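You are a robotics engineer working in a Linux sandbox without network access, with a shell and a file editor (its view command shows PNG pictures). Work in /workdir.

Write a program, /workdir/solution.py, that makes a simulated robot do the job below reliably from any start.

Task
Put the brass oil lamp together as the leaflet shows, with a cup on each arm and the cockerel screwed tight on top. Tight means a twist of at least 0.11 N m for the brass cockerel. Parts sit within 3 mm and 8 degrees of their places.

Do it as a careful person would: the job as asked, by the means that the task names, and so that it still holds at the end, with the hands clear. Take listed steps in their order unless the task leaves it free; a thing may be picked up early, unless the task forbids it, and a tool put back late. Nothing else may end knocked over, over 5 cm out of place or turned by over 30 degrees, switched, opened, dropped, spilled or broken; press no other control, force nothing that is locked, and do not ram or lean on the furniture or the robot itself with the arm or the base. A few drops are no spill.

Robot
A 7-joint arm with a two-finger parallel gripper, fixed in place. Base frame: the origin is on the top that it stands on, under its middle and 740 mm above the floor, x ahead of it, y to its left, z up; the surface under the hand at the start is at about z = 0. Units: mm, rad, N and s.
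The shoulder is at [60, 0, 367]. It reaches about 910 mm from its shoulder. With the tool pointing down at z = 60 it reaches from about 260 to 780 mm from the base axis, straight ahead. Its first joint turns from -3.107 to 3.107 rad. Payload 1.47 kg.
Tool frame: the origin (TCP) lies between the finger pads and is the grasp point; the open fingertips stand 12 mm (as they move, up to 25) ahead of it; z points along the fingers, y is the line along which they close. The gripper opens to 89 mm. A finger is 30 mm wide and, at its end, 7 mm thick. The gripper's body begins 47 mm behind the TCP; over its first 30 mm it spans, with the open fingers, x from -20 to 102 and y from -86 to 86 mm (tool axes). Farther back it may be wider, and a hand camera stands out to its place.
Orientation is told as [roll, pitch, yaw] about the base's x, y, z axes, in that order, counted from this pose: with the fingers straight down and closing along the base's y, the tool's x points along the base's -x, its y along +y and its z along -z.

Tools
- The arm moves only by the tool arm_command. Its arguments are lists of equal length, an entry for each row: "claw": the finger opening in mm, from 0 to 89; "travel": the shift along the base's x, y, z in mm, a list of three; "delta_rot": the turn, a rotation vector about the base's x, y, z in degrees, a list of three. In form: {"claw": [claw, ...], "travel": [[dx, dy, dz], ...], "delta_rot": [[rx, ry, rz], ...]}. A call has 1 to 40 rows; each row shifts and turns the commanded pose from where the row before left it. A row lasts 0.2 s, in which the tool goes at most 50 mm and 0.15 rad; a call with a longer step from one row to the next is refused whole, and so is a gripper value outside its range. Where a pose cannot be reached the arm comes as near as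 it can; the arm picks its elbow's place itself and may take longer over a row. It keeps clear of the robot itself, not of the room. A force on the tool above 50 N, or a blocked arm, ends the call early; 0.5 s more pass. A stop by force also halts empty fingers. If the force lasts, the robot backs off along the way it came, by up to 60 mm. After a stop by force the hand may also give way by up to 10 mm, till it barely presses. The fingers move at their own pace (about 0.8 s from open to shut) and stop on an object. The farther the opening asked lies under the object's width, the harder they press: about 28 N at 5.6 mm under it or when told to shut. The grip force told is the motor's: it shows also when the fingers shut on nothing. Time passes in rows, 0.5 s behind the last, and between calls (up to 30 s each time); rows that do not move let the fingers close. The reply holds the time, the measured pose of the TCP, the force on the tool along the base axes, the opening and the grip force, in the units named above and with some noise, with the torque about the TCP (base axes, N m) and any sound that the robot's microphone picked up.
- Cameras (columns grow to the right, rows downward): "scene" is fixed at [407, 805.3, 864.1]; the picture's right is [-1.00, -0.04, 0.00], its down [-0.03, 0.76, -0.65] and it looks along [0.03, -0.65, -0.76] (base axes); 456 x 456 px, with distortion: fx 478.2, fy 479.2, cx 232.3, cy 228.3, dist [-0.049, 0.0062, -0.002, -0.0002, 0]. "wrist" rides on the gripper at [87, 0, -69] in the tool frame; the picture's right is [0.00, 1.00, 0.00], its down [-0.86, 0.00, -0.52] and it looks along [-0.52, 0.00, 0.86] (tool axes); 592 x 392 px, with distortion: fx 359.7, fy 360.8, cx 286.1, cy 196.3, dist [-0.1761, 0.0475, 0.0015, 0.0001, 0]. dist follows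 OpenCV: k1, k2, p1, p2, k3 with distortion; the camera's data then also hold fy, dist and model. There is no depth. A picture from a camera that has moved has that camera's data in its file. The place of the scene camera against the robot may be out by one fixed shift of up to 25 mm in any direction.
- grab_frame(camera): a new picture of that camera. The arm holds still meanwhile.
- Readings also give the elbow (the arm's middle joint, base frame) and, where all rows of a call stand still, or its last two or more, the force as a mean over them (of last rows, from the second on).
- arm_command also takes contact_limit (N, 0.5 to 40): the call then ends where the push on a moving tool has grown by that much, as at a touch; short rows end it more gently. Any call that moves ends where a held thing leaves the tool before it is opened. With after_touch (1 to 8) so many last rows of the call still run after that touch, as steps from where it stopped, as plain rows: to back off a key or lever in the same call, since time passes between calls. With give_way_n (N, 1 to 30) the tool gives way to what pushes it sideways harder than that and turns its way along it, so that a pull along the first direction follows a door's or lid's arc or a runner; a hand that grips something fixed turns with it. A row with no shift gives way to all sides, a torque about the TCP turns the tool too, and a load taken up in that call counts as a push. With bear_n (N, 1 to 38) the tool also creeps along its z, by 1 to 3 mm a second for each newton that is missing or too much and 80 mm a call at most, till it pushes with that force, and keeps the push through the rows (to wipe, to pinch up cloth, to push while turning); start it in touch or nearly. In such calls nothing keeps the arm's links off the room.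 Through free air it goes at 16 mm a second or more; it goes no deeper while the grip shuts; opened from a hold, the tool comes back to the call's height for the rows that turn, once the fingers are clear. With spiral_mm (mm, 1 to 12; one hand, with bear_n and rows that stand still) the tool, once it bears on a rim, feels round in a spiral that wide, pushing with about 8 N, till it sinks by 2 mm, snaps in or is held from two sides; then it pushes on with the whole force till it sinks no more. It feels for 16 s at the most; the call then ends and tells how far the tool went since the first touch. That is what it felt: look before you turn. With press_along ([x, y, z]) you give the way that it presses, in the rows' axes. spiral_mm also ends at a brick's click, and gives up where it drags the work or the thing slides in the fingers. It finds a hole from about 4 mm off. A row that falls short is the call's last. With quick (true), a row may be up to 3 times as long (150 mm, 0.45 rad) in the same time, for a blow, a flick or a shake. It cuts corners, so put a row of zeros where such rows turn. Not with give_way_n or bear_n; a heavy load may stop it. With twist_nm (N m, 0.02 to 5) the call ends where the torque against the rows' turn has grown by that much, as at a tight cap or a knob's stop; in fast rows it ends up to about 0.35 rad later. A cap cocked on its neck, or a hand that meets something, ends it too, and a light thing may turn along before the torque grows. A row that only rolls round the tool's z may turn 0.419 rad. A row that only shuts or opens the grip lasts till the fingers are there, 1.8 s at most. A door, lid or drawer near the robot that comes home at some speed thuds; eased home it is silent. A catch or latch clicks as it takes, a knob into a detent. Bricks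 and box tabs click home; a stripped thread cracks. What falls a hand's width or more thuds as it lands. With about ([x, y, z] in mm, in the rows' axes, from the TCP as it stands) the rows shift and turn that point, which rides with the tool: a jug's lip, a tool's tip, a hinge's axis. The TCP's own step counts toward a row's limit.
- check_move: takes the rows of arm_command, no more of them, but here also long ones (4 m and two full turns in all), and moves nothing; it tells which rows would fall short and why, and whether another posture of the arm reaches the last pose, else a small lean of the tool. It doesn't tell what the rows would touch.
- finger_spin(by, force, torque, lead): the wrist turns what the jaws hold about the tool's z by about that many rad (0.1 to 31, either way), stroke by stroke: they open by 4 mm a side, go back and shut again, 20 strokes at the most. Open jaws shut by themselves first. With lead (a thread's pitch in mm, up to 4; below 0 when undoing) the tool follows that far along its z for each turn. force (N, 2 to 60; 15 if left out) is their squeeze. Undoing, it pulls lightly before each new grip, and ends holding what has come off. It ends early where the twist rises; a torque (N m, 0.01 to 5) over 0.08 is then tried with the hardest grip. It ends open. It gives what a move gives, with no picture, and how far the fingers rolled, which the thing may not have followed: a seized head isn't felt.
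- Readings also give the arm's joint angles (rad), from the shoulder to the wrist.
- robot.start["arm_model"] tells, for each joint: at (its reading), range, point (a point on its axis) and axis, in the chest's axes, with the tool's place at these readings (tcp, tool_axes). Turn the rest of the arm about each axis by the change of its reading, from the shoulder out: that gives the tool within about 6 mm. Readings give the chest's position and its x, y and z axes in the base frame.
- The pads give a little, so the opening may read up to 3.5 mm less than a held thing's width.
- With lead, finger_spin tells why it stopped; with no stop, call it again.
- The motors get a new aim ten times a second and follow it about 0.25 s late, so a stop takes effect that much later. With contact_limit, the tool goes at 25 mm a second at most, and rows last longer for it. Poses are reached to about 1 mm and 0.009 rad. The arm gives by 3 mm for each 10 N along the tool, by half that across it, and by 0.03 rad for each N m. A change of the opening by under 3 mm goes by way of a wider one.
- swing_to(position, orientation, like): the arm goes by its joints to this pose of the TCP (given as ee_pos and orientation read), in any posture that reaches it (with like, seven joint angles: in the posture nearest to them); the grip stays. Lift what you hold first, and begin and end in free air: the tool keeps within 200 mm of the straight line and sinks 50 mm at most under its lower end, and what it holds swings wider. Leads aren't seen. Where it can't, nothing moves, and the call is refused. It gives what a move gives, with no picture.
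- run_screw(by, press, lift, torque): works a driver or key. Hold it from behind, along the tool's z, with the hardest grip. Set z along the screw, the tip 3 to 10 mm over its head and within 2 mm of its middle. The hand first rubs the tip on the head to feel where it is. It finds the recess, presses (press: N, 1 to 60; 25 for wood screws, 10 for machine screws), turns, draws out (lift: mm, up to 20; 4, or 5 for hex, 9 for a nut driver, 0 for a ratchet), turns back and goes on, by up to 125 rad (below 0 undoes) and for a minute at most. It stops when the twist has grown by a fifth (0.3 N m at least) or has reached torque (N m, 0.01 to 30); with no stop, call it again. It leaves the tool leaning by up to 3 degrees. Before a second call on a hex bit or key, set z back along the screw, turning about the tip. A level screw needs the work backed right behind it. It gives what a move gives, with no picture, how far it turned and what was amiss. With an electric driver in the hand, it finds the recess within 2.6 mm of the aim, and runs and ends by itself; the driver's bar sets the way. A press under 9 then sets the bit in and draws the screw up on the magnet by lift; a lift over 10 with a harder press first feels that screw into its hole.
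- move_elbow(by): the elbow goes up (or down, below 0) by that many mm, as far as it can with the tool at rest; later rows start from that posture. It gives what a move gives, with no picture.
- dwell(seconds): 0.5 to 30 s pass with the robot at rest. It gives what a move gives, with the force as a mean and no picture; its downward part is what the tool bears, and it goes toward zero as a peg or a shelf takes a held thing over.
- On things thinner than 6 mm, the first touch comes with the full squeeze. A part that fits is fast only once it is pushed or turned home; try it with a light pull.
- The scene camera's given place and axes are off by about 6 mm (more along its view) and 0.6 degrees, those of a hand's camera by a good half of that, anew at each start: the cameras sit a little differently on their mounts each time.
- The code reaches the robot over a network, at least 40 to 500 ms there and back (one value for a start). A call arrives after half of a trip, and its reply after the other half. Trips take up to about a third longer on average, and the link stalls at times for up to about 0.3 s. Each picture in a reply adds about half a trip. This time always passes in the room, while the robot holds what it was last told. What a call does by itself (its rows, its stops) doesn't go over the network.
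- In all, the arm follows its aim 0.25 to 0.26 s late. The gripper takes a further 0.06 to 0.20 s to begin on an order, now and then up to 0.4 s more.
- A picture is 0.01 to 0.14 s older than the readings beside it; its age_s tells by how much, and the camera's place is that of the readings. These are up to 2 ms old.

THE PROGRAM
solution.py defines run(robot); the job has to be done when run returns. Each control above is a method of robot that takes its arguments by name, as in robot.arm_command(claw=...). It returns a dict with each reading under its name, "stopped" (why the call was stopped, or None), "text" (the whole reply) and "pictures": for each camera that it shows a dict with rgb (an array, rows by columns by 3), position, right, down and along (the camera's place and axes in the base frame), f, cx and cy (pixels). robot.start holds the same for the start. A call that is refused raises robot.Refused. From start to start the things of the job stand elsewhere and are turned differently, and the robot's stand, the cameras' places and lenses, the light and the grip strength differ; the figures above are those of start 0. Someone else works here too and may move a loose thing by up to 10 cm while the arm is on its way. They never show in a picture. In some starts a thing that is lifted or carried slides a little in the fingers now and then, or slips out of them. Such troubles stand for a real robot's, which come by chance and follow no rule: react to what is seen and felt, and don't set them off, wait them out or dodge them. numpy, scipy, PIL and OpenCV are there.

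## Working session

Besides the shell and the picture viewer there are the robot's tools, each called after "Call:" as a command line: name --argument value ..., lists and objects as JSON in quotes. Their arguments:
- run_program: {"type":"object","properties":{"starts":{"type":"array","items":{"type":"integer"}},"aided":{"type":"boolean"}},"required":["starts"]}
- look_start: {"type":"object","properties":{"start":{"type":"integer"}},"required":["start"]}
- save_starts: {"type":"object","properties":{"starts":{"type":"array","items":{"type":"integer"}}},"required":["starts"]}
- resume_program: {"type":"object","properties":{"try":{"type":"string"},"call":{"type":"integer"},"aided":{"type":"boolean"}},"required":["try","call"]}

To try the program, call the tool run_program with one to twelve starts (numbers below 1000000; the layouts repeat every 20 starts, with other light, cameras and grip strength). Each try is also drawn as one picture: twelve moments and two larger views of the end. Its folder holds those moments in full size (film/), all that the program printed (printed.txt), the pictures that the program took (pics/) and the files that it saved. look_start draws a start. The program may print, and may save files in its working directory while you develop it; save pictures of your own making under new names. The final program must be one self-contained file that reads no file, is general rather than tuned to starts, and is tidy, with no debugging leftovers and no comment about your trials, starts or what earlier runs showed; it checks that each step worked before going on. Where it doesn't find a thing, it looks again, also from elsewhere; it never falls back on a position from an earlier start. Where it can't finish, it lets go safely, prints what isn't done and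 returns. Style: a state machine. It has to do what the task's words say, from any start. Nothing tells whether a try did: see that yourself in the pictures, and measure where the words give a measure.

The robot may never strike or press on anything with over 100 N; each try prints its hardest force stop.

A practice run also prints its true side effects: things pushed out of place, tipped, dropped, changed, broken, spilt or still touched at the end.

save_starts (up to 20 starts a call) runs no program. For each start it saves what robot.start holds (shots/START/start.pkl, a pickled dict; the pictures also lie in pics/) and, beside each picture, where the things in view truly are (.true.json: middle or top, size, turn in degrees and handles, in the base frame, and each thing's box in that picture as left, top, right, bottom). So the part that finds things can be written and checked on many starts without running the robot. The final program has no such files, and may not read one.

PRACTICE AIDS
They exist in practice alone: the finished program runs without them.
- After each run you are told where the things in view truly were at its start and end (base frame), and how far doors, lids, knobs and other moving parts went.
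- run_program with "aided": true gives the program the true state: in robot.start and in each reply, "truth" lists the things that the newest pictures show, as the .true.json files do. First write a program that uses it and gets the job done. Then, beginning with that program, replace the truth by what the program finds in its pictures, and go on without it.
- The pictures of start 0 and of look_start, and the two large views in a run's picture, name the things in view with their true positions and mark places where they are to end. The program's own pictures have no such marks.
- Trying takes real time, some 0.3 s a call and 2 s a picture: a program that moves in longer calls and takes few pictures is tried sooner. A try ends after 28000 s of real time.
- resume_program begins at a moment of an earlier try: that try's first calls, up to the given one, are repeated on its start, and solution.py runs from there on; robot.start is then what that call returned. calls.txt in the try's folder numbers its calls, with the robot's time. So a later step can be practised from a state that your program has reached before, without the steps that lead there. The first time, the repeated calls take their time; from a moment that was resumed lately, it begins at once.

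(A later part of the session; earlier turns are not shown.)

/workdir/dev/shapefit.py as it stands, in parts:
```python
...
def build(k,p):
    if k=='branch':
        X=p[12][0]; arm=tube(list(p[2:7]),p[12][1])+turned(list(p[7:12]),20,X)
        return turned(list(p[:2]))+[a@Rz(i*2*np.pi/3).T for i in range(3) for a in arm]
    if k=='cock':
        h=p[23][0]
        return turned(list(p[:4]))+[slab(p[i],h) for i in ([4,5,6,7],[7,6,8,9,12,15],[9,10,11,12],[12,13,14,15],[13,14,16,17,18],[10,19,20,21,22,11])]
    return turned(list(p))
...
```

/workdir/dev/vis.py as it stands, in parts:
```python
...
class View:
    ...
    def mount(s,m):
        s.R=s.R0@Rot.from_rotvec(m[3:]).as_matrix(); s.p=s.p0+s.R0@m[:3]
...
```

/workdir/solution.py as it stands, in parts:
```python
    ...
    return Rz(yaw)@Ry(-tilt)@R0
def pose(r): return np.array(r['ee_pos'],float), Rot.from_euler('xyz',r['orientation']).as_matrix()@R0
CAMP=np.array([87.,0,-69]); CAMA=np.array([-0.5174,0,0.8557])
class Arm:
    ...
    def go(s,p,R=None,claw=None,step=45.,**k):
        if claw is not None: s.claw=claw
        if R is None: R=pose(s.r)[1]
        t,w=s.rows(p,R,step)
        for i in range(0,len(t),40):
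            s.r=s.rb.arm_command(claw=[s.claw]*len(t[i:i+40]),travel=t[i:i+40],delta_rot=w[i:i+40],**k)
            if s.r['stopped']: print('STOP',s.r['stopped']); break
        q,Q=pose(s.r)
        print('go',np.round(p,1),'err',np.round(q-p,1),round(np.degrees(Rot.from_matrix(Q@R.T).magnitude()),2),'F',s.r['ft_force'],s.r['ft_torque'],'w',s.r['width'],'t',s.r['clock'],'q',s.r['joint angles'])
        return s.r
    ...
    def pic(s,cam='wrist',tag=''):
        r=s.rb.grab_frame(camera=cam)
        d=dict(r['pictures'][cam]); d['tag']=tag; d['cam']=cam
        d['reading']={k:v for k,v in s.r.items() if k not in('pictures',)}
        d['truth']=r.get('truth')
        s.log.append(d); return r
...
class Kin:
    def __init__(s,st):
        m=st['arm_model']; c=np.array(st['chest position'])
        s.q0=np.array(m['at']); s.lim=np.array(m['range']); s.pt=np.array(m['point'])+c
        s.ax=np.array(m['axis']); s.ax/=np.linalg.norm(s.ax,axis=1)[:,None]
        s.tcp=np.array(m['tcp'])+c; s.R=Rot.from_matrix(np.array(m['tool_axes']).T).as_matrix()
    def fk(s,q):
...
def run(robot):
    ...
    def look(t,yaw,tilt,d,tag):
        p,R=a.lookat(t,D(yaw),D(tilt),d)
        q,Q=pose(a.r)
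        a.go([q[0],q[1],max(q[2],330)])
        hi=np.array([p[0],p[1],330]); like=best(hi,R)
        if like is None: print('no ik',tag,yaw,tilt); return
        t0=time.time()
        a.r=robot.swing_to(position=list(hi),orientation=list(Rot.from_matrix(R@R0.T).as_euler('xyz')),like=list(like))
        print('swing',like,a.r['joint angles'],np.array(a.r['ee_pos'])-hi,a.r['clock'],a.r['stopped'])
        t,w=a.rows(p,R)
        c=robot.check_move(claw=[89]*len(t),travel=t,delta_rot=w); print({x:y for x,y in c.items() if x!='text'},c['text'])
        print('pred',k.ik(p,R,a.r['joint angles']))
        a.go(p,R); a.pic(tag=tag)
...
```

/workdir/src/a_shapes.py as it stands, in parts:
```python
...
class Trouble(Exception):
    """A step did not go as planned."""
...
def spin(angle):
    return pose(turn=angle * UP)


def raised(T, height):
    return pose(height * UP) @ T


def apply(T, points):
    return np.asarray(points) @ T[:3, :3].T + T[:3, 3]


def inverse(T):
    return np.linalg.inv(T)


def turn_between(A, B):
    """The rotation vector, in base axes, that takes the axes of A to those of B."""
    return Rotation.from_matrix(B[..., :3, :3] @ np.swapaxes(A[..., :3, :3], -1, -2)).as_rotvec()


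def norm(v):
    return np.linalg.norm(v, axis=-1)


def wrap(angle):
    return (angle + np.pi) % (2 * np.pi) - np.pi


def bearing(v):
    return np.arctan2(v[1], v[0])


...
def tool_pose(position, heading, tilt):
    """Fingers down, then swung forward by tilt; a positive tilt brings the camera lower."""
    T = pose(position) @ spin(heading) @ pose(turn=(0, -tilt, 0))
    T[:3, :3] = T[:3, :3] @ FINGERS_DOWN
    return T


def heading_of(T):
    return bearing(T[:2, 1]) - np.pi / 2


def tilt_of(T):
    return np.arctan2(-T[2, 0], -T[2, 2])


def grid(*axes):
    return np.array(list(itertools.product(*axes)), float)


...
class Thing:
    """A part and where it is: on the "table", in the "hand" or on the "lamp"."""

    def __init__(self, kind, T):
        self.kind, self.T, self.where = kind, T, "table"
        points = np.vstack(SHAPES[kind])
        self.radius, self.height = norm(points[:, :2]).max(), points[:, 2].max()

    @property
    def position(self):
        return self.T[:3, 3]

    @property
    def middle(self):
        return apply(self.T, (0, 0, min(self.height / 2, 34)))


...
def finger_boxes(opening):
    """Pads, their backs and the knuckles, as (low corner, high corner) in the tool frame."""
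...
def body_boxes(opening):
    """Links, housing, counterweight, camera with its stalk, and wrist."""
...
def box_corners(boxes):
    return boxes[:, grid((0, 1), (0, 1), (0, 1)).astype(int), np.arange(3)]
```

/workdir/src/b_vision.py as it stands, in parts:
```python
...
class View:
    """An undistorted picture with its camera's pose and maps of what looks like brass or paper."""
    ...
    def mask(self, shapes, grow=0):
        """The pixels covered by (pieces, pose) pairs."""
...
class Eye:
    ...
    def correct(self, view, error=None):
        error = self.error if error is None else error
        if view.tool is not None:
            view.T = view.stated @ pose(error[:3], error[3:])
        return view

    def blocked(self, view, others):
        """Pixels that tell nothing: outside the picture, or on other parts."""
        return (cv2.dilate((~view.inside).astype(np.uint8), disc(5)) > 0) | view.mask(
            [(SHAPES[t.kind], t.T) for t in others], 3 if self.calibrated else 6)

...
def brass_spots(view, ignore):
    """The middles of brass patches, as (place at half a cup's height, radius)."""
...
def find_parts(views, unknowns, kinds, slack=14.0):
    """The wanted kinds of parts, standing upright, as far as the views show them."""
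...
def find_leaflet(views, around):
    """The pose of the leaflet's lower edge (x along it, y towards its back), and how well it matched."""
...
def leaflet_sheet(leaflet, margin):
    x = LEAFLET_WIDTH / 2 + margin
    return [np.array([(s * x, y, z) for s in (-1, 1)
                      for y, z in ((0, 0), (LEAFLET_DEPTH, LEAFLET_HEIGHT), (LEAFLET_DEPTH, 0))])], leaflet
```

```bash
cd /workdir/src; cat > c_arm.py <<'E'
# ---------------------------------------------------------------- kinematics and room

class Chain:
    """The arm's kinematics, for many postures at once."""

    def __init__(self, start):
        model, chest = start["arm_model"], np.array(start["chest position"])
        self.zero, self.limits = np.array(model["at"]), np.array(model["range"])
        self.pivots, self.axes = np.array(model["point"]) + chest, np.array(model["axis"])
        self.axes /= norm(self.axes)[:, None]
        self.cross = np.array([np.cross(np.eye(3), axis) for axis in self.axes])
        self.tool = pose(model["tcp"] + chest, Rotation.from_matrix(np.transpose(model["tool_axes"])).as_rotvec())
        self.shoulder = self.pivots[1]

    def forward(self, Q):
        """Tool poses, and a point and an axis of each joint."""
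        turns = np.atleast_2d(Q) - self.zero
        R, t = np.tile(np.eye(3), (len(turns), 1, 1)), np.zeros((len(turns), 3))
        pivots, axes = [], []
        for angle, pivot, axis, K in zip(turns.T[:, :, None, None], self.pivots, self.axes, self.cross):
            pivots.append(R @ pivot + t)
            axes.append(R @ axis)
            R = R @ (np.eye(3) + np.sin(angle) * K + (1 - np.cos(angle)) * K @ K)
            t = pivots[-1] - R @ pivot
        T = np.tile(np.eye(4), (len(turns), 1, 1))
        T[:, :3, :3], T[:, :3, 3] = R, t
        return T @ self.tool, np.stack(pivots, 1), np.stack(axes, 1)

    @staticmethod
    def jacobian(T, pivots, axes):
        return np.concatenate([np.cross(axes, T[:, None, :3, 3] - pivots) / 300, axes], 2).transpose(0, 2, 1)

    def solve(self, goals, Q, ease=0):
        """Postures near Q for the tool poses, and which of them are good.
        For ease steps they also drift away from joint limits and towards a raised elbow."""
        Q = np.array(Q, float)
        low, high = self.limits.T
        for step in range(ease + 10):
            T, pivots, axes = self.forward(Q)
            miss = np.c_[(goals[:, :3, 3] - T[:, :3, 3]) / 300, turn_between(T, goals)]
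            J = self.jacobian(T, pivots, axes)
            solver = J.transpose(0, 2, 1) @ np.linalg.inv(J @ J.transpose(0, 2, 1) + 3e-4 * np.eye(6))
            wish = np.zeros_like(Q)
            if step < ease:
                wish += 1.5 * ((low + 0.55 - Q).clip(0) - (Q - high + 0.55).clip(0))
                wish[:, 2] -= 0.12 * Q[:, 2]
            change = wish + (solver @ (miss[..., None] - J @ wish[..., None]))[..., 0]
            Q = (Q + change / np.maximum(1, np.abs(change).max(1, keepdims=True) / 0.4)).clip(low + 0.06, high - 0.06)
        return Q, norm(miss) < 0.003

    def strain(self, Q):
        """How awkward postures are: near joint limits or a singularity, folded, or with the elbow aside."""
        T, pivots, axes = self.forward(Q)
        slack = np.minimum(Q - self.limits[:, 0], self.limits[:, 1] - Q)
        agility = np.linalg.svd(self.jacobian(T, pivots, axes), compute_uv=False)[:, -1]
        reach, elbow = (pivots[:, k, :2] - self.shoulder[:2] for k in (4, 3))
        aside = np.abs(reach[:, 0] * elbow[:, 1] - reach[:, 1] * elbow[:, 0]) / np.maximum(norm(reach), 1)
        return (3 * ((1 - slack / 0.4).clip(0) ** 2).sum(1) + 5 * (1 - agility / 0.2).clip(0) ** 2
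                + 4 * (Q[:, 5] - 2.0).clip(0) + aside / 300)


def robot_stand():
    """Points on the robot's own plate, base column and pole."""
    def post(x, y, radius, top):
        return grid(np.arange(0, 6.2, 0.5), np.arange(100, top, 25)) @ [[1, 0, 0], [0, 0, 1]], x, y, radius

    slab = grid(np.linspace(-130, 135, 14), np.linspace(-130, 205, 17), (70, 100))
    posts = [np.c_[x + r * np.cos(p[:, 0]), y + r * np.sin(p[:, 0]), p[:, 2]]
             for p, x, y, r in (post(60, 0, 72, 440), post(-105, 175, 35, 900))]
    return np.vstack([slab, *posts])


class Room:
    """What the arm must keep clear of."""

    def __init__(self, chain):
        self.chain = chain
        self.things = []
        self.leaflet = None
        self.fixed = robot_stand()
        self.fence = None

    def furnish(self, leaflet, clutter):
        """Adds the leaflet and clutter, and fences off the wall behind the leaflet and both ends of the work."""
        self.leaflet = leaflet
        x, up = grid(np.linspace(-1, 1, 22) * (LEAFLET_WIDTH / 2 + 8), np.linspace(0, 1, 15)).T
        sheet = np.c_[x, up * LEAFLET_DEPTH - 6, up * LEAFLET_HEIGHT + 4]
        self.fixed = np.vstack([robot_stand(), apply(leaflet, sheet), clutter])
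        along = [apply(inverse(leaflet), t.position)[0] + side for t in self.things for side in (-140, 140)]
        along += [apply(inverse(leaflet), (0, 0, 0))[0] + side for side in (-200, 200)]
        along += [-LEAFLET_WIDTH / 2, LEAFLET_WIDTH / 2]
        self.fence = (min(along), max(along), LEAFLET_DEPTH + 45)

    def points(self, skip=()):
        return np.vstack([self.fixed] + [apply(t.T, SKINS[t.kind]) for t in self.things
                                         if t.where != "hand" and t not in skip])

    def gaps(self, Q, opening, points, load=None):
        """For each posture, the room to spare round the fingers, the hand, the arm and a load (thing, grip)."""
        fingers, body = finger_boxes(opening), body_boxes(opening)
        boxes = np.vstack([fingers, body])
        margins = np.r_[np.full(len(fingers), 2.0), np.full(len(body), 7.0)]
        centres, halves, corners = boxes.mean(1), np.ptp(boxes, axis=1) / 2, box_corners(boxes)
        radii = np.array([90.0, 65, 65, 65, 65, 65, 90])
        for T, pivots, axes in zip(*self.chain.forward(Q)):
            local = (points - T[:3, 3]) @ T[:3, :3]
            near = local[(np.abs(local - (15, 0, -135)) < (150, 140, 215)).all(1)]
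            hand = apply(T, corners)
            balls = np.vstack([pivots[3], pivots[4] - np.outer(np.arange(250, 0, -50), axes[4]), pivots[4]])
            gap = [45.0, (hand[..., 2].min(1) - margins).min(),
                   (norm(points[:, None] - balls[1:]) - radii[1:]).min(), (balls[:, 2] - radii).min()]
            if len(near):
                gap.append((norm((np.abs(near[:, None] - centres) - halves).clip(0)) - margins).min())
            if load:
                thing, grip = load
                own = apply(inverse(T @ grip), points)
                outside = np.c_[norm(own[:, :2]) - thing.radius, np.abs(own[:, 2] - thing.height / 2) - thing.height / 2]
                gap.append(norm(outside.clip(0)).min() - 2)
            if self.fence:
                x, y, _ = apply(inverse(self.leaflet), np.vstack([hand.reshape(-1, 3), balls])).T
                size = np.r_[np.zeros(len(x) - len(radii)), radii - 15]
                gap.append(np.min([x - self.fence[0], self.fence[1] - x, self.fence[2] - y] - size) + 10)
            yield min(gap)

    def is_clear(self, Q, opening, points, spare, load=None):
        return all(gap >= spare for gap in self.gaps(Q, opening, points, load))


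# ---------------------------------------------------------------- moving

class Arm:
    """Plans and makes moves, and keeps the newest readings."""

    CAMERA = np.array([86.7, 0.0, -69.3])
    SPARE = 14.0

    def __init__(self, robot):
        self.robot, self.reading = robot, robot.start
        self.chain = Chain(robot.start)
        self.room = Room(self.chain)
        self.claw = 89.0
        self.load = None
        picture = robot.start["pictures"]["wrist"]
        self.offset = picture["position"] - apply(self.T, self.CAMERA)
        self.mount = inverse(self.T) @ View(picture, offset=self.offset).stated
        self.mount[:3, :3] = pose(turn=(0, np.arctan2(self.mount[0, 2], self.mount[2, 2]), 0))[:3, :3] @ spin(
            np.pi / 2)[:3, :3]

    @property
    def T(self):
        T = pose(self.reading["ee_pos"], Rotation.from_euler("xyz", self.reading["orientation"]).as_rotvec())
        T[:3, :3] = T[:3, :3] @ FINGERS_DOWN
        return T

    @property
    def q(self):
        return np.array(self.reading["joint angles"])

    @property
    def opening(self):
        return self.reading["width"]

    def call(self, name, **arguments):
        """Runs a control of the robot and returns why it stopped early, if it did."""
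        try:
            self.reading = getattr(self.robot, name)(**arguments)
        except self.robot.Refused as refusal:
            raise Trouble(f"{name} was refused: {refusal}") from None
        return self.reading["stopped"]

    def rows(self, shift=(0, 0, 0), turn=(0, 0, 0), count=1, rest=0):
        """The rows of an even move, followed by some that stand still."""
        still = [[0.0, 0.0, 0.0]] * rest
        return dict(claw=[float(self.claw)] * (count + rest),
                    travel=[(np.array(shift) / count).tolist()] * count + still,
                    delta_rot=[(np.degrees(turn) / count).tolist()] * count + still)

    def rows_to(self, T, pace, rest=0):
        shift, turn = T[:3, 3] - self.T[:3, 3], turn_between(self.T, T)
        count = int(max(min(norm(shift) / pace, 38), norm(turn) / 0.1)) + 1
        return self.rows(shift, turn, count, rest)

    def line(self, T, pace=25.0, rest=0, **options):
        """Moves straight to a pose, at pace mm a row."""
        return self.call("arm_command", **self.rows_to(T, pace, rest), **options)

    def can_follow(self, T):
        return "would fall short" not in self.robot.check_move(**self.rows_to(T, 25.0))

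    def grip(self, claw):
        self.claw = float(np.clip(claw, 0, 89))
        self.call("arm_command", **self.rows())

    def swing(self, T, like):
        angles = Rotation.from_matrix(T[:3, :3] @ FINGERS_DOWN).as_euler("xyz")
        stopped = self.call("swing_to", position=T[:3, 3].tolist(), orientation=angles.tolist(), like=like.tolist())
        if stopped:
            raise Trouble(f"a swing was stopped: {stopped}")

    def settle(self, T, within=0.25):
        """Brings the tool exactly to a pose close by."""
        aim = T.copy()
        for attempt in range(4):
            miss = T[:3, 3] - self.T[:3, 3]
            if norm(miss[:2]) < within and abs(miss[2]) < 1 and norm(turn_between(self.T, T)) < 0.004:
                return
            if attempt:
                aim[:3, 3] += 0.7 * miss
            self.swing(aim, self.q)

    def picture(self):
        view = View(self.robot.grab_frame(camera="wrist")["pictures"]["wrist"], self.T, self.opening, self.offset)
        view.tool = view.stated @ inverse(self.mount)
        return view

    def postures(self, paths, costs, opening, skip=(), load=None):
        """Yields (cost, number of the path, posture at its start), best first, for paths that can be followed.
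        A path is a pose in free air and the pose that is reached from it along a straight line."""
        starts, ends = (np.array(poses) for poses in zip(*paths))
        seeds = np.array([[-a, -0.1, a, 2.1, 0, 1.0, roll] for a in (0, 0.9, -0.9) for roll in (-2, 0, 2)])
        which = np.repeat(np.arange(len(paths)), len(seeds))
        Q = np.tile(seeds, (len(paths), 1))
        Q[:, 0] += bearing((ends[which, :3, 3] - 200 * ends[which, :3, 2] - self.chain.shoulder).T)
        Q, good = self.chain.solve(ends[which], Q, ease=30)
        good[np.setdiff1d(np.arange(len(Q)), np.unique(np.c_[which, np.round(Q / 0.3)], axis=0,
                                                       return_index=True)[1])] = False
        which, track = which[good], [Q[good]]
        if not len(which):
            return
        good = np.ones(len(which), bool)
        steps = int(norm(ends[:, :3, 3] - starts[:, :3, 3]).max() / 20) + 1
        for share in np.linspace(0, 1, steps + 1)[1:]:
            Q, reached = self.chain.solve(ends[which] + share * (starts[which] - ends[which]), track[-1])
            good &= reached & (np.abs(Q - track[-1]).max(1) < 0.3)
            track.append(Q)
        total = (np.array(costs)[which] + np.max([self.chain.strain(Q) for Q in track], 0)
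                 + 0.12 * norm((track[-1] - self.q) * [1, 1, 1, 1, 1, 1, 0.5]))
        track = np.stack(track, 1)
        near, everything = self.room.points(skip), self.room.points()
        for k in np.argsort(total):
            if good[k] and total[k] < 9 and self.room.is_clear(track[k], opening, near, 0) and self.room.is_clear(
                    track[k, -1], opening, everything, self.SPARE + 2, load):
                yield total[k], which[k], track[k, -1]

    def route(self, goal):
        """Postures that lead clear of everything to a goal, with a load kept about level."""
        ends = self.chain.forward([self.q, goal])[0]
        points = self.room.points()
        spare = min(self.SPARE, *(g - 1 for g in self.room.gaps([self.q], self.opening, points, self.load)))

        def direct(a, b):
            Q = np.linspace(a, b, int(np.abs(b - a).max() / 0.04) + 3)
            T = self.chain.forward(Q)[0]
            places, tips = T[:, :3, 3], T[:, 2, :3]
            return (norm(places - np.linspace(places[0], places[-1], len(Q))).max() < 110
                    and places[:, 2].min() > min(places[[0, -1], 2]) - 25
                    and (not self.load or norm(tips - np.linspace(tips[0], tips[-1], len(Q))).max() < 0.25)
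                    and self.room.is_clear(Q, self.opening, points, spare, self.load))

        if direct(self.q, goal):
            return [goal]
        count = int(np.abs(goal - self.q).max() / 0.25) + 3
        between = np.linspace(self.q, goal, count)
        headings = [heading_of(T) for T in self.chain.forward(between)[0]]
        polar = np.linspace(*[(norm(d[:2]), bearing(d), T[2, 3], tilt_of(T))
                              for T in ends for d in [T[:3, 3] - self.chain.shoulder]], count)
        bulge = np.sin(np.linspace(0, np.pi, count))
        for height, out in itertools.product((0, 170, 250, 320, 400), (0, 90, -90)):
            poses = [tool_pose((*(self.chain.shoulder[:2] + (r + out * b) * np.array([np.cos(a), np.sin(a)])),
                                max(z, height)), heading, tilt)
                     for (r, a, z, tilt), heading, b in zip(polar, headings, bulge)]
            Q, good = self.chain.solve(np.array(poses), between)
            stations = [self.q, *Q[good], goal]
            way, at = [], 0
            while at is not None and at < len(stations) - 1:
                ahead = sorted({min(at + k, len(stations) - 1) for k in (1, 2, 4, 8, 16)}, reverse=True)
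                at = next((k for k in ahead if direct(stations[at], stations[k])), None)
                way.append(at)
            if at is not None:
                return [stations[k] for k in way]
        return None

    def travel(self, options):
        """Goes to the first of some (tag, pose, posture) that there is a way to, and returns its tag."""
        for tag, T, goal in itertools.islice(options, 8):
            way = self.route(goal)
            if way is None:
                continue
            try:
                for q in way[:-1]:
                    self.swing(self.chain.forward(q)[0][0], q)
                self.swing(T, goal)
            except Trouble:
                if self.reading["stopped"]:
                    raise
                continue
            if norm(self.T[:3, 3] - T[:3, 3]) < 6:
                return tag
        raise Trouble("no clear way")

    def aim_at(self, target, distance, headings, tilts, wish=None):
        """Takes the camera to look at a point, from the handiest of the given sides."""
        poses, costs = [], []
        for (rank, tilt), heading in itertools.product(enumerate(tilts), headings):
            T = tool_pose((0, 0, 0), heading, tilt)
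            poses.append(pose(target - apply(T @ self.mount, (0, -0.1 * distance, distance))) @ T)
            costs.append(0.5 * rank + (wish(heading) if wish else 0))
        found = self.postures([(T, T) for T in poses], costs, self.opening, load=self.load)
        self.travel((None, poses[k], q) for _, k, q in found)


E
python3 - <<'E'
s=open('c_arm.py').read()
old=s[s.index('    def post(x, y'):s.index('class Room')]
new='''    points = [grid(np.linspace(-130, 135, 14), np.linspace(-130, 205, 17), (70, 100))]
    for x, y, radius, top in ((60, 0, 72, 440), (-105, 175, 35, 900)):
        a, z = grid(np.arange(0, 6.2, 0.5), np.arange(100, top, 25)).T
        points.append(np.c_[x + radius * np.cos(a), y + radius * np.sin(a), z])
    return np.vstack(points)


'''
s=s.replace(old,new)
old=s[s.index('        self.mount = inverse(self.T)'):s.index('    @property\n    def T(')]
s=s.replace(old,'        self.mount = inverse(self.T) @ View(picture, offset=self.offset).stated\n\n')
open('c_arm.py','w').write(s)
E
cat > d_job.py <<'E'
# ---------------------------------------------------------------- the job

ON_TABLE = np.array([10.0, 10.0, 0.2, 0.002, 0.002, 0.2])
ALL_ROUND = deg(np.arange(0, 360, 15))


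class Job:
    def __init__(self, robot):
        self.robot = robot
        self.arm, self.eye = Arm(robot), Eye()
        self.room = self.arm.room
        self.things = self.room.things

    def look(self):
        return self.eye.correct(self.arm.picture())

    def unknown(self, view, known=()):
        hidden = self.eye.blocked(view, known) | view.fingers(14)
        if self.room.leaflet is not None:
            hidden |= view.mask([leaflet_sheet(self.room.leaflet, 5)])
        return hidden

    def work_centre(self):
        """The middle of the brass on the table, as the first pictures show it."""
        places = []
        for name, picture in self.robot.start["pictures"].items():
            view = View(picture)
            plain = (view.brass < 0.2).astype(np.float32)
            wood = cv2.blur(view.red * plain, (31, 31)) > 0.15 * cv2.blur(plain, (31, 31))
            places += [p for p, _ in brass_spots(view, ~wood)]
        centre = np.median(places, 0) if len(places) > 2 else self.arm.T[:3, 3]
        return np.r_[centre[:2] * np.clip(norm(centre[:2]), 380, 520) / norm(centre[:2]), 0]

    def survey(self):
        arm = self.arm
        centre = self.work_centre()
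        arm.line(raised(arm.T, 420 - arm.T[2, 3]), pace=40)
        views = []
        for turn in deg(np.arange(30, 360, 60)):
            T = tool_pose(centre + 430 * UP, bearing(centre - arm.chain.shoulder) + turn, deg(-5))
            arm.travel((None, T, q) for _, _, q in arm.postures([(T, T)], [0], arm.opening))
            views.append(self.look())
        leaflet, match = find_leaflet(views, centre)
        self.room.leaflet = leaflet
        self.things[:] = find_parts(views, [self.unknown(v) for v in views], PARTS)
        print("leaflet", leaflet[:2, 3], np.degrees(bearing(leaflet[:2, 0])), match, centre)
        self.show()
        print(self.eye.fit(self.things, views, ON_TABLE, calibrate=True), self.eye.error)
        self.show()
        self.room.furnish(leaflet, np.zeros((0, 3)))
        self.views = views

    def show(self):
        print("; ".join(f"{t.kind} {np.round(t.position, 1)}" for t in self.things))

    def calibrate(self):
        foot = next(t for t in self.things if t.kind == "foot")
        used = []
        for height, distance, tilts in ((60, 290, (20, 10, 0)), (110, 270, (35, 25, 10)), (50, 270, (-5, 5, 15)),
                                        (120, 260, (30, 20, 10))):
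            self.arm.aim_at(foot.position + height * UP, distance, ALL_ROUND, deg(tilts),
                            lambda h: sum(2.5 * max(0, 1 - abs(wrap(h - u)) / 1.7) for u in used))
            used.append(heading_of(self.arm.T))
            self.views.append(self.look())
        for reach in (5, 2):
            print(self.eye.fit(self.things, self.views, ON_TABLE, reach=reach, calibrate=True), self.eye.error)
            self.eye.calibrated = True
        self.show()


def run(robot):
    np.set_printoptions(precision=3, suppress=True, linewidth=200)
    job = Job(robot)
    job.survey()
    job.calibrate()
E
cat > ../dev/recorder.py <<'E'


class _Rec:
    def __init__(self, robot):
        import pickle
        self._r, self.start, self.Refused = robot, robot.start, robot.Refused
        self._f, self._p = open("rec.pkl", "wb"), pickle
        pickle.dump(("start", {}, dict(robot.start)), self._f)

    def __getattr__(self, name):
        def call(**k):
            try:
                out = getattr(self._r, name)(**k)
            except self.Refused as e:
                self._p.dump((name, k, str(e)), self._f); self._f.flush()
                raise
            self._p.dump((name, k, dict(out)), self._f); self._f.flush()
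            return out
        return call


_run = run


def run(robot):
    _run(_Rec(robot))
E
cat > ../dev/build.sh <<'E'
#!/bin/bash
# build.sh [final]: joins src/*.py into solution.py; dev builds also record every call in rec.pkl
cd /workdir; cat src/[a-z]_*.py > dev/sol.py; cp dev/sol.py solution.py
[ "$1" = final ] || cat dev/recorder.py >> solution.py
python3 -c "import ast;ast.parse(open('/workdir/solution.py').read())"
E
chmod +x ../dev/build.sh; ../dev/build.sh
cat > ../dev/replay.py <<'E'
import pickle,glob
def load(run):
    d=glob.glob(f'/workdir/runs/{int(run):03d}_*')[0]; out=[]; f=open(d+'/rec.pkl','rb')
    while True:
        try: out.append(pickle.load(f))
        except Exception: return out
class End(BaseException): pass
class Replay:
    class Refused(Exception): pass
    def __init__(s,run): s.L=load(run); s.start=s.L[0][2]; s.i=0
    def __getattr__(s,name):
        def call(**k):
            s.i+=1
            if s.i>=len(s.L) or s.L[s.i][0]!=name: raise End(f'{s.i} {name}')
            if isinstance(s.L[s.i][2],str): raise s.Refused(s.L[s.i][2])
            return s.L[s.i][2]
        return call
E
cat > ../dev/fake.py <<'E'
# kinematic stand-in for planning tests: moves instantly, always returns the start picture
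import pickle,numpy as np, sol
from scipy.spatial.transform import Rotation as Rot
class Fake:
    class Refused(Exception): pass
    def __init__(s,i):
        s.start=pickle.load(open(f'/workdir/shots/{i}/start.pkl','rb')); s.r=dict(s.start); s.ch=sol.Chain(s.start); s.n=0
    def set(s,T,q):
        q,ok=s.ch.solve(T[None],[q]); s.n+=1
        s.r=dict(s.r,ee_pos=T[:3,3].tolist(),orientation=Rot.from_matrix(T[:3,:3]@sol.FINGERS_DOWN).as_euler('xyz').tolist(),stopped=None); s.r['joint angles']=q[0].tolist(); return s.r
    def T(s,p,o):
        T=sol.pose(p,Rot.from_euler('xyz',o).as_rotvec()); T[:3,:3]=T[:3,:3]@sol.FINGERS_DOWN; return T
    def swing_to(s,position,orientation,like): return s.set(s.T(position,orientation),like)
    def arm_command(s,claw,travel,delta_rot,**k):
        for t,w in zip(travel,delta_rot):
            T=s.T(s.r['ee_pos'],s.r['orientation']); T[:3,3]+=t; T[:3,:3]=Rot.from_rotvec(w,degrees=True).as_matrix()@T[:3,:3]; s.set(T,s.r['joint angles']); s.n-=1
        s.r['width']=claw[-1]; s.n+=1; return s.r
    def check_move(s,**k): return {}
    def grab_frame(s,camera): return s.start
E
cd ../dev; python3 - <<'E'
import sol,fake,time,json,numpy as np
from sol import *
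np.set_printoptions(precision=2, suppress=True, linewidth=200)
for i in range(20):
    r=fake.Fake(i); j=Job(r); arm=j.arm; t0=time.time(); c=j.work_centre()
    tr=json.load(open(f'../shots/{i}/pics/000_scene.true.json'))['things'][:9]; P=np.array([t['centre'] for t in tr])[:,:2]
    arm.line(raised(arm.T, 420 - arm.T[2, 3]), pace=40); out=[]
    for turn in deg(np.arange(30, 360, 60)):
        T = tool_pose(c + 430 * UP, bearing(c - arm.chain.shoulder) + turn, deg(-5)); n=r.n
        try: arm.travel((None, T, q) for _, _, q in arm.postures([(T, T)], [0], arm.opening)); out.append((r.n-n,round(float(arm.q[6]),1)))
        except Trouble as e: out.append(e)
    print(i,c[:2].round(),P.mean(0).round(),norm(P-c[:2]).max().round(),out,round(time.time()-t0,1))
E
```

```text
0 [495. 158.] [436. 113.] 442.0 [(3, 2.6), (1, 1.6), (1, 0.6), (1, -0.6), (1, -1.6), (1, -2.6)] 1.3
1 [438. 118.] [455.  47.] 395.0 [(1, 2.6), (1, 1.6), (1, 0.5), (1, -0.6), (1, -1.6), (1, -2.6)] 0.8
2 [ 393. -278.] [ 392. -265.] 384.0 [(1, 2.6), (1, 1.6), (1, 0.5), (1, -0.6), (1, -1.6), (1, -2.6)] 0.8
3 [ 265. -294.] [ 214. -358.] 381.0 [(1, 2.6), (1, 1.6), (1, 0.5), (1, -0.6), (1, -1.6), (1, -2.6)] 0.9
4 [484. 184.] [473. 157.] 315.0 [(1, 2.6), (1, 1.6), (1, 0.6), (1, -0.6), (1, -1.6), (1, -2.6)] 0.8
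5 [488. 167.] [479. 122.] 417.0 [(1, 2.6), (1, 1.6), (1, 0.6), (1, -0.6), (1, -1.6), (1, -2.6)] 0.7
6 [501. 138.] [493. 131.] 520.0 [(1, 2.6), (1, 1.6), (1, 0.6), (1, -0.6), (1, -1.6), (1, -2.6)] 0.8
7 [444. 199.] [516. 154.] 404.0 [(1, 2.6), (1, 1.6), (1, 0.6), (1, -0.6), (1, -1.6), (1, -2.6)] 1.0
8 [486. 185.] [479. 151.] 480.0 [(1, 2.6), (1, 1.6), (1, 0.6), (1, -0.6), (1, -1.6), (1, -2.6)] 0.9
9 [233. 465.] [222. 435.] 291.0 [(1, 2.6), (1, 1.6), (1, 0.6), (1, -0.6), (1, -1.6), (1, -2.6)] 1.0
10 [500. 141.] [447.  81.] 481.0 [(1, 2.6), (1, 1.6), (1, 0.6), (1, -0.6), (1, -1.6), (1, -2.6)] 1.0
11 [493. 165.] [494. 119.] 375.0 [(1, 2.6), (1, 1.6), (1, 0.6), (1, -0.6), (1, -1.6), (1, -2.6)] 1.1
12 [496. 157.] [421. 117.] 405.0 [(2, 2.6), (1, 1.6), (1, 0.6), (1, -0.6), (1, -1.6), (1, -2.6)] 1.1
13 [489. 176.] [473. 161.] 359.0 [(1, 2.6), (1, 1.6), (1, 0.6), (1, -0.6), (1, -1.6), (1, -2.6)] 1.1
14 [474. 213.] [458. 141.] 364.0 [(1, 2.6), (1, 1.6), (1, 0.6), (1, -0.6), (1, -1.6), (1, -2.6)] 0.8
15 [511.  95.] [490.  79.] 351.0 [(1, 2.6), (1, 1.6), (1, 0.6), (1, -0.6), (1, -1.6), (1, -2.6)] 1.0
16 [ 279. -258.] [ 197. -251.] 391.0 [(1, 2.6), (1, 1.6), (1, 0.6), (1, -0.6), (1, -1.6), (1, -2.6)] 0.9
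17 [479. 202.] [416. 108.] 488.0 [(1, 2.6), (1, 1.6), (1, 0.6), (1, -0.6), (1, -1.6), (1, -2.6)] 1.0
18 [ 305. -247.] [ 482. -218.] 543.0 [(1, 2.6), (1, 1.6), (1, 0.6), (1, -0.6), (1, -1.6), (1, -2.6)] 0.7
19 [458. 238.] [322. 226.] 512.0 [(1, 2.6), (1, 1.6), (1, 0.6), (1, -0.6), (1, -1.6), (1, -2.6)] 1.1
```

Call:
run_program --starts '[0,3,18]'

```text
start 0: the program ran to its end; ended at 67 s after 23 calls; force stops 0; side effects: none; picture: runs/005_start0/film.png
truly, at the start (base frame, mm): lamp foot middle [400.0, 88.0, 102.0], turned 104.0 degrees; drip pan middle [523.0, 231.0, 11.0], turned 47.0 degrees; tall column middle [601.0, 126.0, 33.0], turned 163.0 degrees; three-armed branch middle [251.0, -61.0, 13.0], turned -41.0 degrees; oil cup middle [697.0, 349.0, 17.0], turned 46.0 degrees; oil cup middle [527.0, 13.0, 17.0], turned -149.0 degrees; oil cup middle [353.0, 331.0, 17.0], turned 155.0 degrees; round bead middle [287.0, -232.0, 18.0], turned -165.0 degrees; brass cockerel middle [282.0, 173.0, 34.0], turned 57.0 degrees; leaflet middle [614.0, -100.0, 133.0], turned -135.0 degrees
truly, at the end (base frame, mm): lamp foot middle [400.0, 88.0, 102.0], turned 104.0 degrees; drip pan middle [523.0, 231.0, 11.0], turned 47.0 degrees; tall column middle [601.0, 126.0, 33.0], turned 163.0 degrees; three-armed branch middle [251.0, -61.0, 13.0], turned -41.0 degrees; oil cup middle [697.0, 349.0, 17.0], turned 46.0 degrees; oil cup middle [527.0, 13.0, 17.0], turned -149.0 degrees; oil cup middle [353.0, 331.0, 17.0], turned 155.0 degrees; round bead middle [287.0, -232.0, 18.0], turned -165.0 degrees; brass cockerel middle [282.0, 173.0, 34.0], turned 57.0 degrees; leaflet middle [614.0, -100.0, 133.0], turned -135.0 degrees
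leaflet [545.387 -31.913] -136.0 0.75773525 [495.387 158.087   0.   ]
foot [400.1  90.   -0. ]; pan [524.  229.4   0. ]; cup [353.1 332.7   0. ]; cup [527.6  11.6   0. ]; cup [699.4 347.4  -0. ]; column [601.1 124.7   0. ]; cockerel [281.2 175.8   0. ]; bead [   8.1 -366.     0. ]; branch [239.2 -71.1  -0. ]
(array([0.975, 0.697, 0.719, 0.875, 0.776, 0.879, 0.808, 0.343, 0.822]), array([1540.,  935.,  338.,  417.,  277.,  560.,  349.,   67.,  951.])) [ 3.219 -1.689  2.216  0.001  0.     0.004]
foot [400.2  88.5  -0.5]; pan [523.7 229.8   0.2]; cup [353.4 330.3   0. ]; cup [525.9  13.5   0.3]; cup [695.8 346.5   0. ]; column [599.9 125.2  -0. ]; cockerel [283.9 174.5   0.1]; bead [  10.2 -363.     0. ]; branch [241.3 -72.6  -0. ]
(array([0.94 , 0.731, 0.793, 0.834, 0.787, 0.863, 0.804, 0.278, 0.774]), array([3404., 1711.,  575.,  759.,  442.,  991.,  715.,  115., 1790.])) [ 3.042 -1.059 -0.858  0.     0.001  0.002]
(array([0.941, 0.756, 0.798, 0.829, 0.777, 0.865, 0.812, 0.288, 0.775]), array([3441., 1715.,  569.,  768.,  443.,  980.,  720.,  111., 1812.])) [ 3.03  -0.948 -0.782  0.001  0.001  0.002]
foot [399.9  88.1  -0.3]; pan [523.1 230.1  -0.3]; cup [352.4 330.9  -0.2]; cup [526.1  12.8   0.5]; cup [696.9 348.2  -0.2]; column [600.3 125.2   0.4]; cockerel [282.5 174.4   0.3]; bead [   7.9 -366.5    0.1]; branch [240.2 -74.1   0.1]

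start 3: the program ran to its end; ended at 54 s after 24 calls; force stops 0; side effects: none; picture: runs/005_start3/film.png
truly, at the start (base frame, mm): lamp foot middle [301.0, -336.0, 102.0], turned -170.0 degrees; drip pan middle [298.0, -143.0, 11.0], turned -135.0 degrees; tall column middle [109.0, -268.0, 33.0], turned -176.0 degrees; three-armed branch middle [330.0, -628.0, 13.0], turned 166.0 degrees; oil cup middle [232.0, -481.0, 17.0], turned 1.0 degrees; oil cup middle [111.0, -148.0, 17.0], turned 79.0 degrees; oil cup middle [215.0, -2.0, 17.0], turned 164.0 degrees; round bead middle [177.0, -556.0, 18.0], turned 158.0 degrees; brass cockerel middle [154.0, -658.0, 34.0], turned -126.0 degrees
truly, at the end (base frame, mm): lamp foot middle [301.0, -336.0, 102.0], turned -170.0 degrees; drip pan middle [298.0, -143.0, 11.0], turned -135.0 degrees; tall column middle [109.0, -268.0, 33.0], turned -176.0 degrees; three-armed branch middle [330.0, -628.0, 13.0], turned 166.0 degrees; oil cup middle [232.0, -481.0, 17.0], turned 1.0 degrees; oil cup middle [111.0, -148.0, 17.0], turned 79.0 degrees; oil cup middle [215.0, -2.0, 17.0], turned 164.0 degrees; round bead middle [177.0, -556.0, 18.0], turned 158.0 degrees; brass cockerel middle [154.0, -658.0, 34.0], turned -126.0 degrees; leaflet middle [532.0, -329.0, 133.0], turned -90.0 degrees
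leaflet [ 435.297 -323.692] -90.00000000000001 0.7993739 [ 265.297 -293.692    0.   ]
foot [ 300.7 -334.2    0. ]; pan [ 297.6 -144.6    0. ]; column [ 110.1 -265.    -0. ]; bead [ 175.7 -554.2    0. ]; cockerel [ 150.1 -658.4    0. ]; cup [ 111.6 -145.9    0. ]; cup [ 232.2 -477.9    0. ]; cup [215.8  -3.4  -0. ]; branch [ 331.9 -608.8    0. ]
(array([0.824, 0.737, 0.801, 0.802, 0.887, 0.777, 0.558, 0.641, 0.766]), array([1733.,  912.,  438.,  308.,  282.,  341.,  344.,  251.,  931.])) [ 1.658 -2.134 12.52  -0.007 -0.005 -0.002]
foot [ 299.9 -333.8   -0.2]; pan [ 298.3 -146.9    0.6]; column [ 112.5 -267.4   -0.3]; bead [ 176.9 -550.4   -0. ]; cockerel [ 152.4 -652.1    0.1]; cup [ 114.9 -148.6   -0. ]; cup [ 231.5 -476.6   -0.1]; cup [217.7  -6.7   0.1]; branch [ 330.3 -606.7   -0.2]
(array([0.798, 0.602, 0.84 , 0.833, 0.878, 0.751, 0.644, 0.625, 0.796]), array([3677., 1668.,  673.,  444.,  395.,  546.,  677.,  371., 1461.])) [ 0.295  0.615  4.296 -0.006 -0.    -0.008]
(array([0.793, 0.612, 0.824, 0.84 , 0.883, 0.74 , 0.651, 0.625, 0.802]), array([3663., 1651.,  643.,  456.,  383.,  546.,  680.,  373., 1461.])) [ 0.348  0.732  4.056 -0.006 -0.    -0.008]
foot [ 300.7 -335.7   -0.4]; pan [ 297.8 -144.6    1.5]; column [ 109.4 -267.9   -0. ]; bead [ 177.2 -555.6    0. ]; cockerel [ 153.1 -659.4    0.1]; cup [ 111.3 -147.6    0.4]; cup [ 232.5 -480.     0.4]; cup [214.9  -2.2  -0.2]; branch [ 334.2 -612.    -0.2]

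start 18: the program ran to its end; ended at 66 s after 24 calls; force stops 0; side effects: none; picture: runs/005_start18/film.png
truly, at the start (base frame, mm): lamp foot middle [591.0, -188.0, 102.0], turned 12.0 degrees; drip pan middle [332.0, -246.0, 11.0], turned 107.0 degrees; tall column middle [220.0, -385.0, 33.0], turned -66.0 degrees; three-armed branch middle [139.0, -264.0, 13.0], turned -10.0 degrees; oil cup middle [847.0, -277.0, 17.0], turned 101.0 degrees; oil cup middle [731.0, -311.0, 17.0], turned 167.0 degrees; oil cup middle [735.0, -191.0, 17.0], turned -144.0 degrees; round bead middle [435.0, -79.0, 18.0], turned 108.0 degrees; brass cockerel middle [311.0, -19.0, 34.0], turned 79.0 degrees; leaflet middle [496.0, -480.0, 133.0], turned 172.0 degrees
truly, at the end (base frame, mm): lamp foot middle [591.0, -188.0, 102.0], turned 12.0 degrees; drip pan middle [332.0, -246.0, 11.0], turned 107.0 degrees; tall column middle [220.0, -385.0, 33.0], turned -66.0 degrees; three-armed branch middle [139.0, -264.0, 13.0], turned -10.0 degrees; oil cup middle [847.0, -277.0, 17.0], turned 101.0 degrees; oil cup middle [731.0, -311.0, 17.0], turned 167.0 degrees; oil cup middle [735.0, -191.0, 17.0], turned -144.0 degrees; round bead middle [435.0, -79.0, 18.0], turned 108.0 degrees; brass cockerel middle [311.0, -19.0, 34.0], turned 79.0 degrees; leaflet middle [496.0, -480.0, 133.0], turned 172.0 degrees
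leaflet [ 504.642 -377.213] 174.0 0.7864194 [ 304.642 -247.213    0.   ]
pan [ 332.8 -246.3    0. ]; foot [ 586.2 -186.     0. ]; column [ 223.5 -384.3   -0. ]; cup [ 841.3 -271.3   -0. ]; cup [ 727.5 -307.3   -0. ]; bead [432.  -79.6   0. ]; cup [ 732.8 -189.3    0. ]; cockerel [309.5 -18.7  -0. ]; branch [-521.3  134.    -0. ]
(array([0.835, 0.894, 0.938, 0.904, 0.849, 0.817, 0.827, 0.891, 0.254]), array([ 975., 1038.,  433.,  125.,  205.,  306.,   98.,  338.,   59.])) [-2.965 -2.356 -2.509 -0.003 -0.002 -0.001]
pan [ 332.7 -246.2    0.2]; foot [ 586.1 -187.4   -0.3]; column [ 220.7 -384.9   -0. ]; cup [ 841.  -274.4    0. ]; cup [ 726.  -308.9    0. ]; bead [432.6 -79.6  -0. ]; cup [ 729. -190.    0.]; cockerel [309.6 -19.4   0.1]; branch [-518.5  134.1   -0. ]
(array([0.682, 0.917, 0.952, 0.906, 0.859, 0.861, 0.913, 0.887, 0.273]), array([1352., 2938.,  435.,  414.,  505.,  519.,  369.,  407.,   77.])) [-2.574 -1.033 -6.72  -0.003 -0.004  0.003]
(array([0.693, 0.916, 0.935, 0.91 , 0.87 , 0.867, 0.917, 0.882, 0.265]), array([1357., 2963.,  430.,  413.,  506.,  519.,  387.,  408.,   68.])) [-2.566 -1.148 -6.777 -0.003 -0.004  0.003]
pan [ 332.  -246.4    0.6]; foot [ 589.8 -188.1   -0.5]; column [ 219.6 -385.6    0.1]; cup [ 846. -277.    0.]; cup [ 730.2 -311.2    0.1]; bead [434.6 -78.6  -0.2]; cup [ 734.  -191.4   -0.1]; cockerel [310.7 -17.4   0.5]; branch [-524.2  141.3    0. ]
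```

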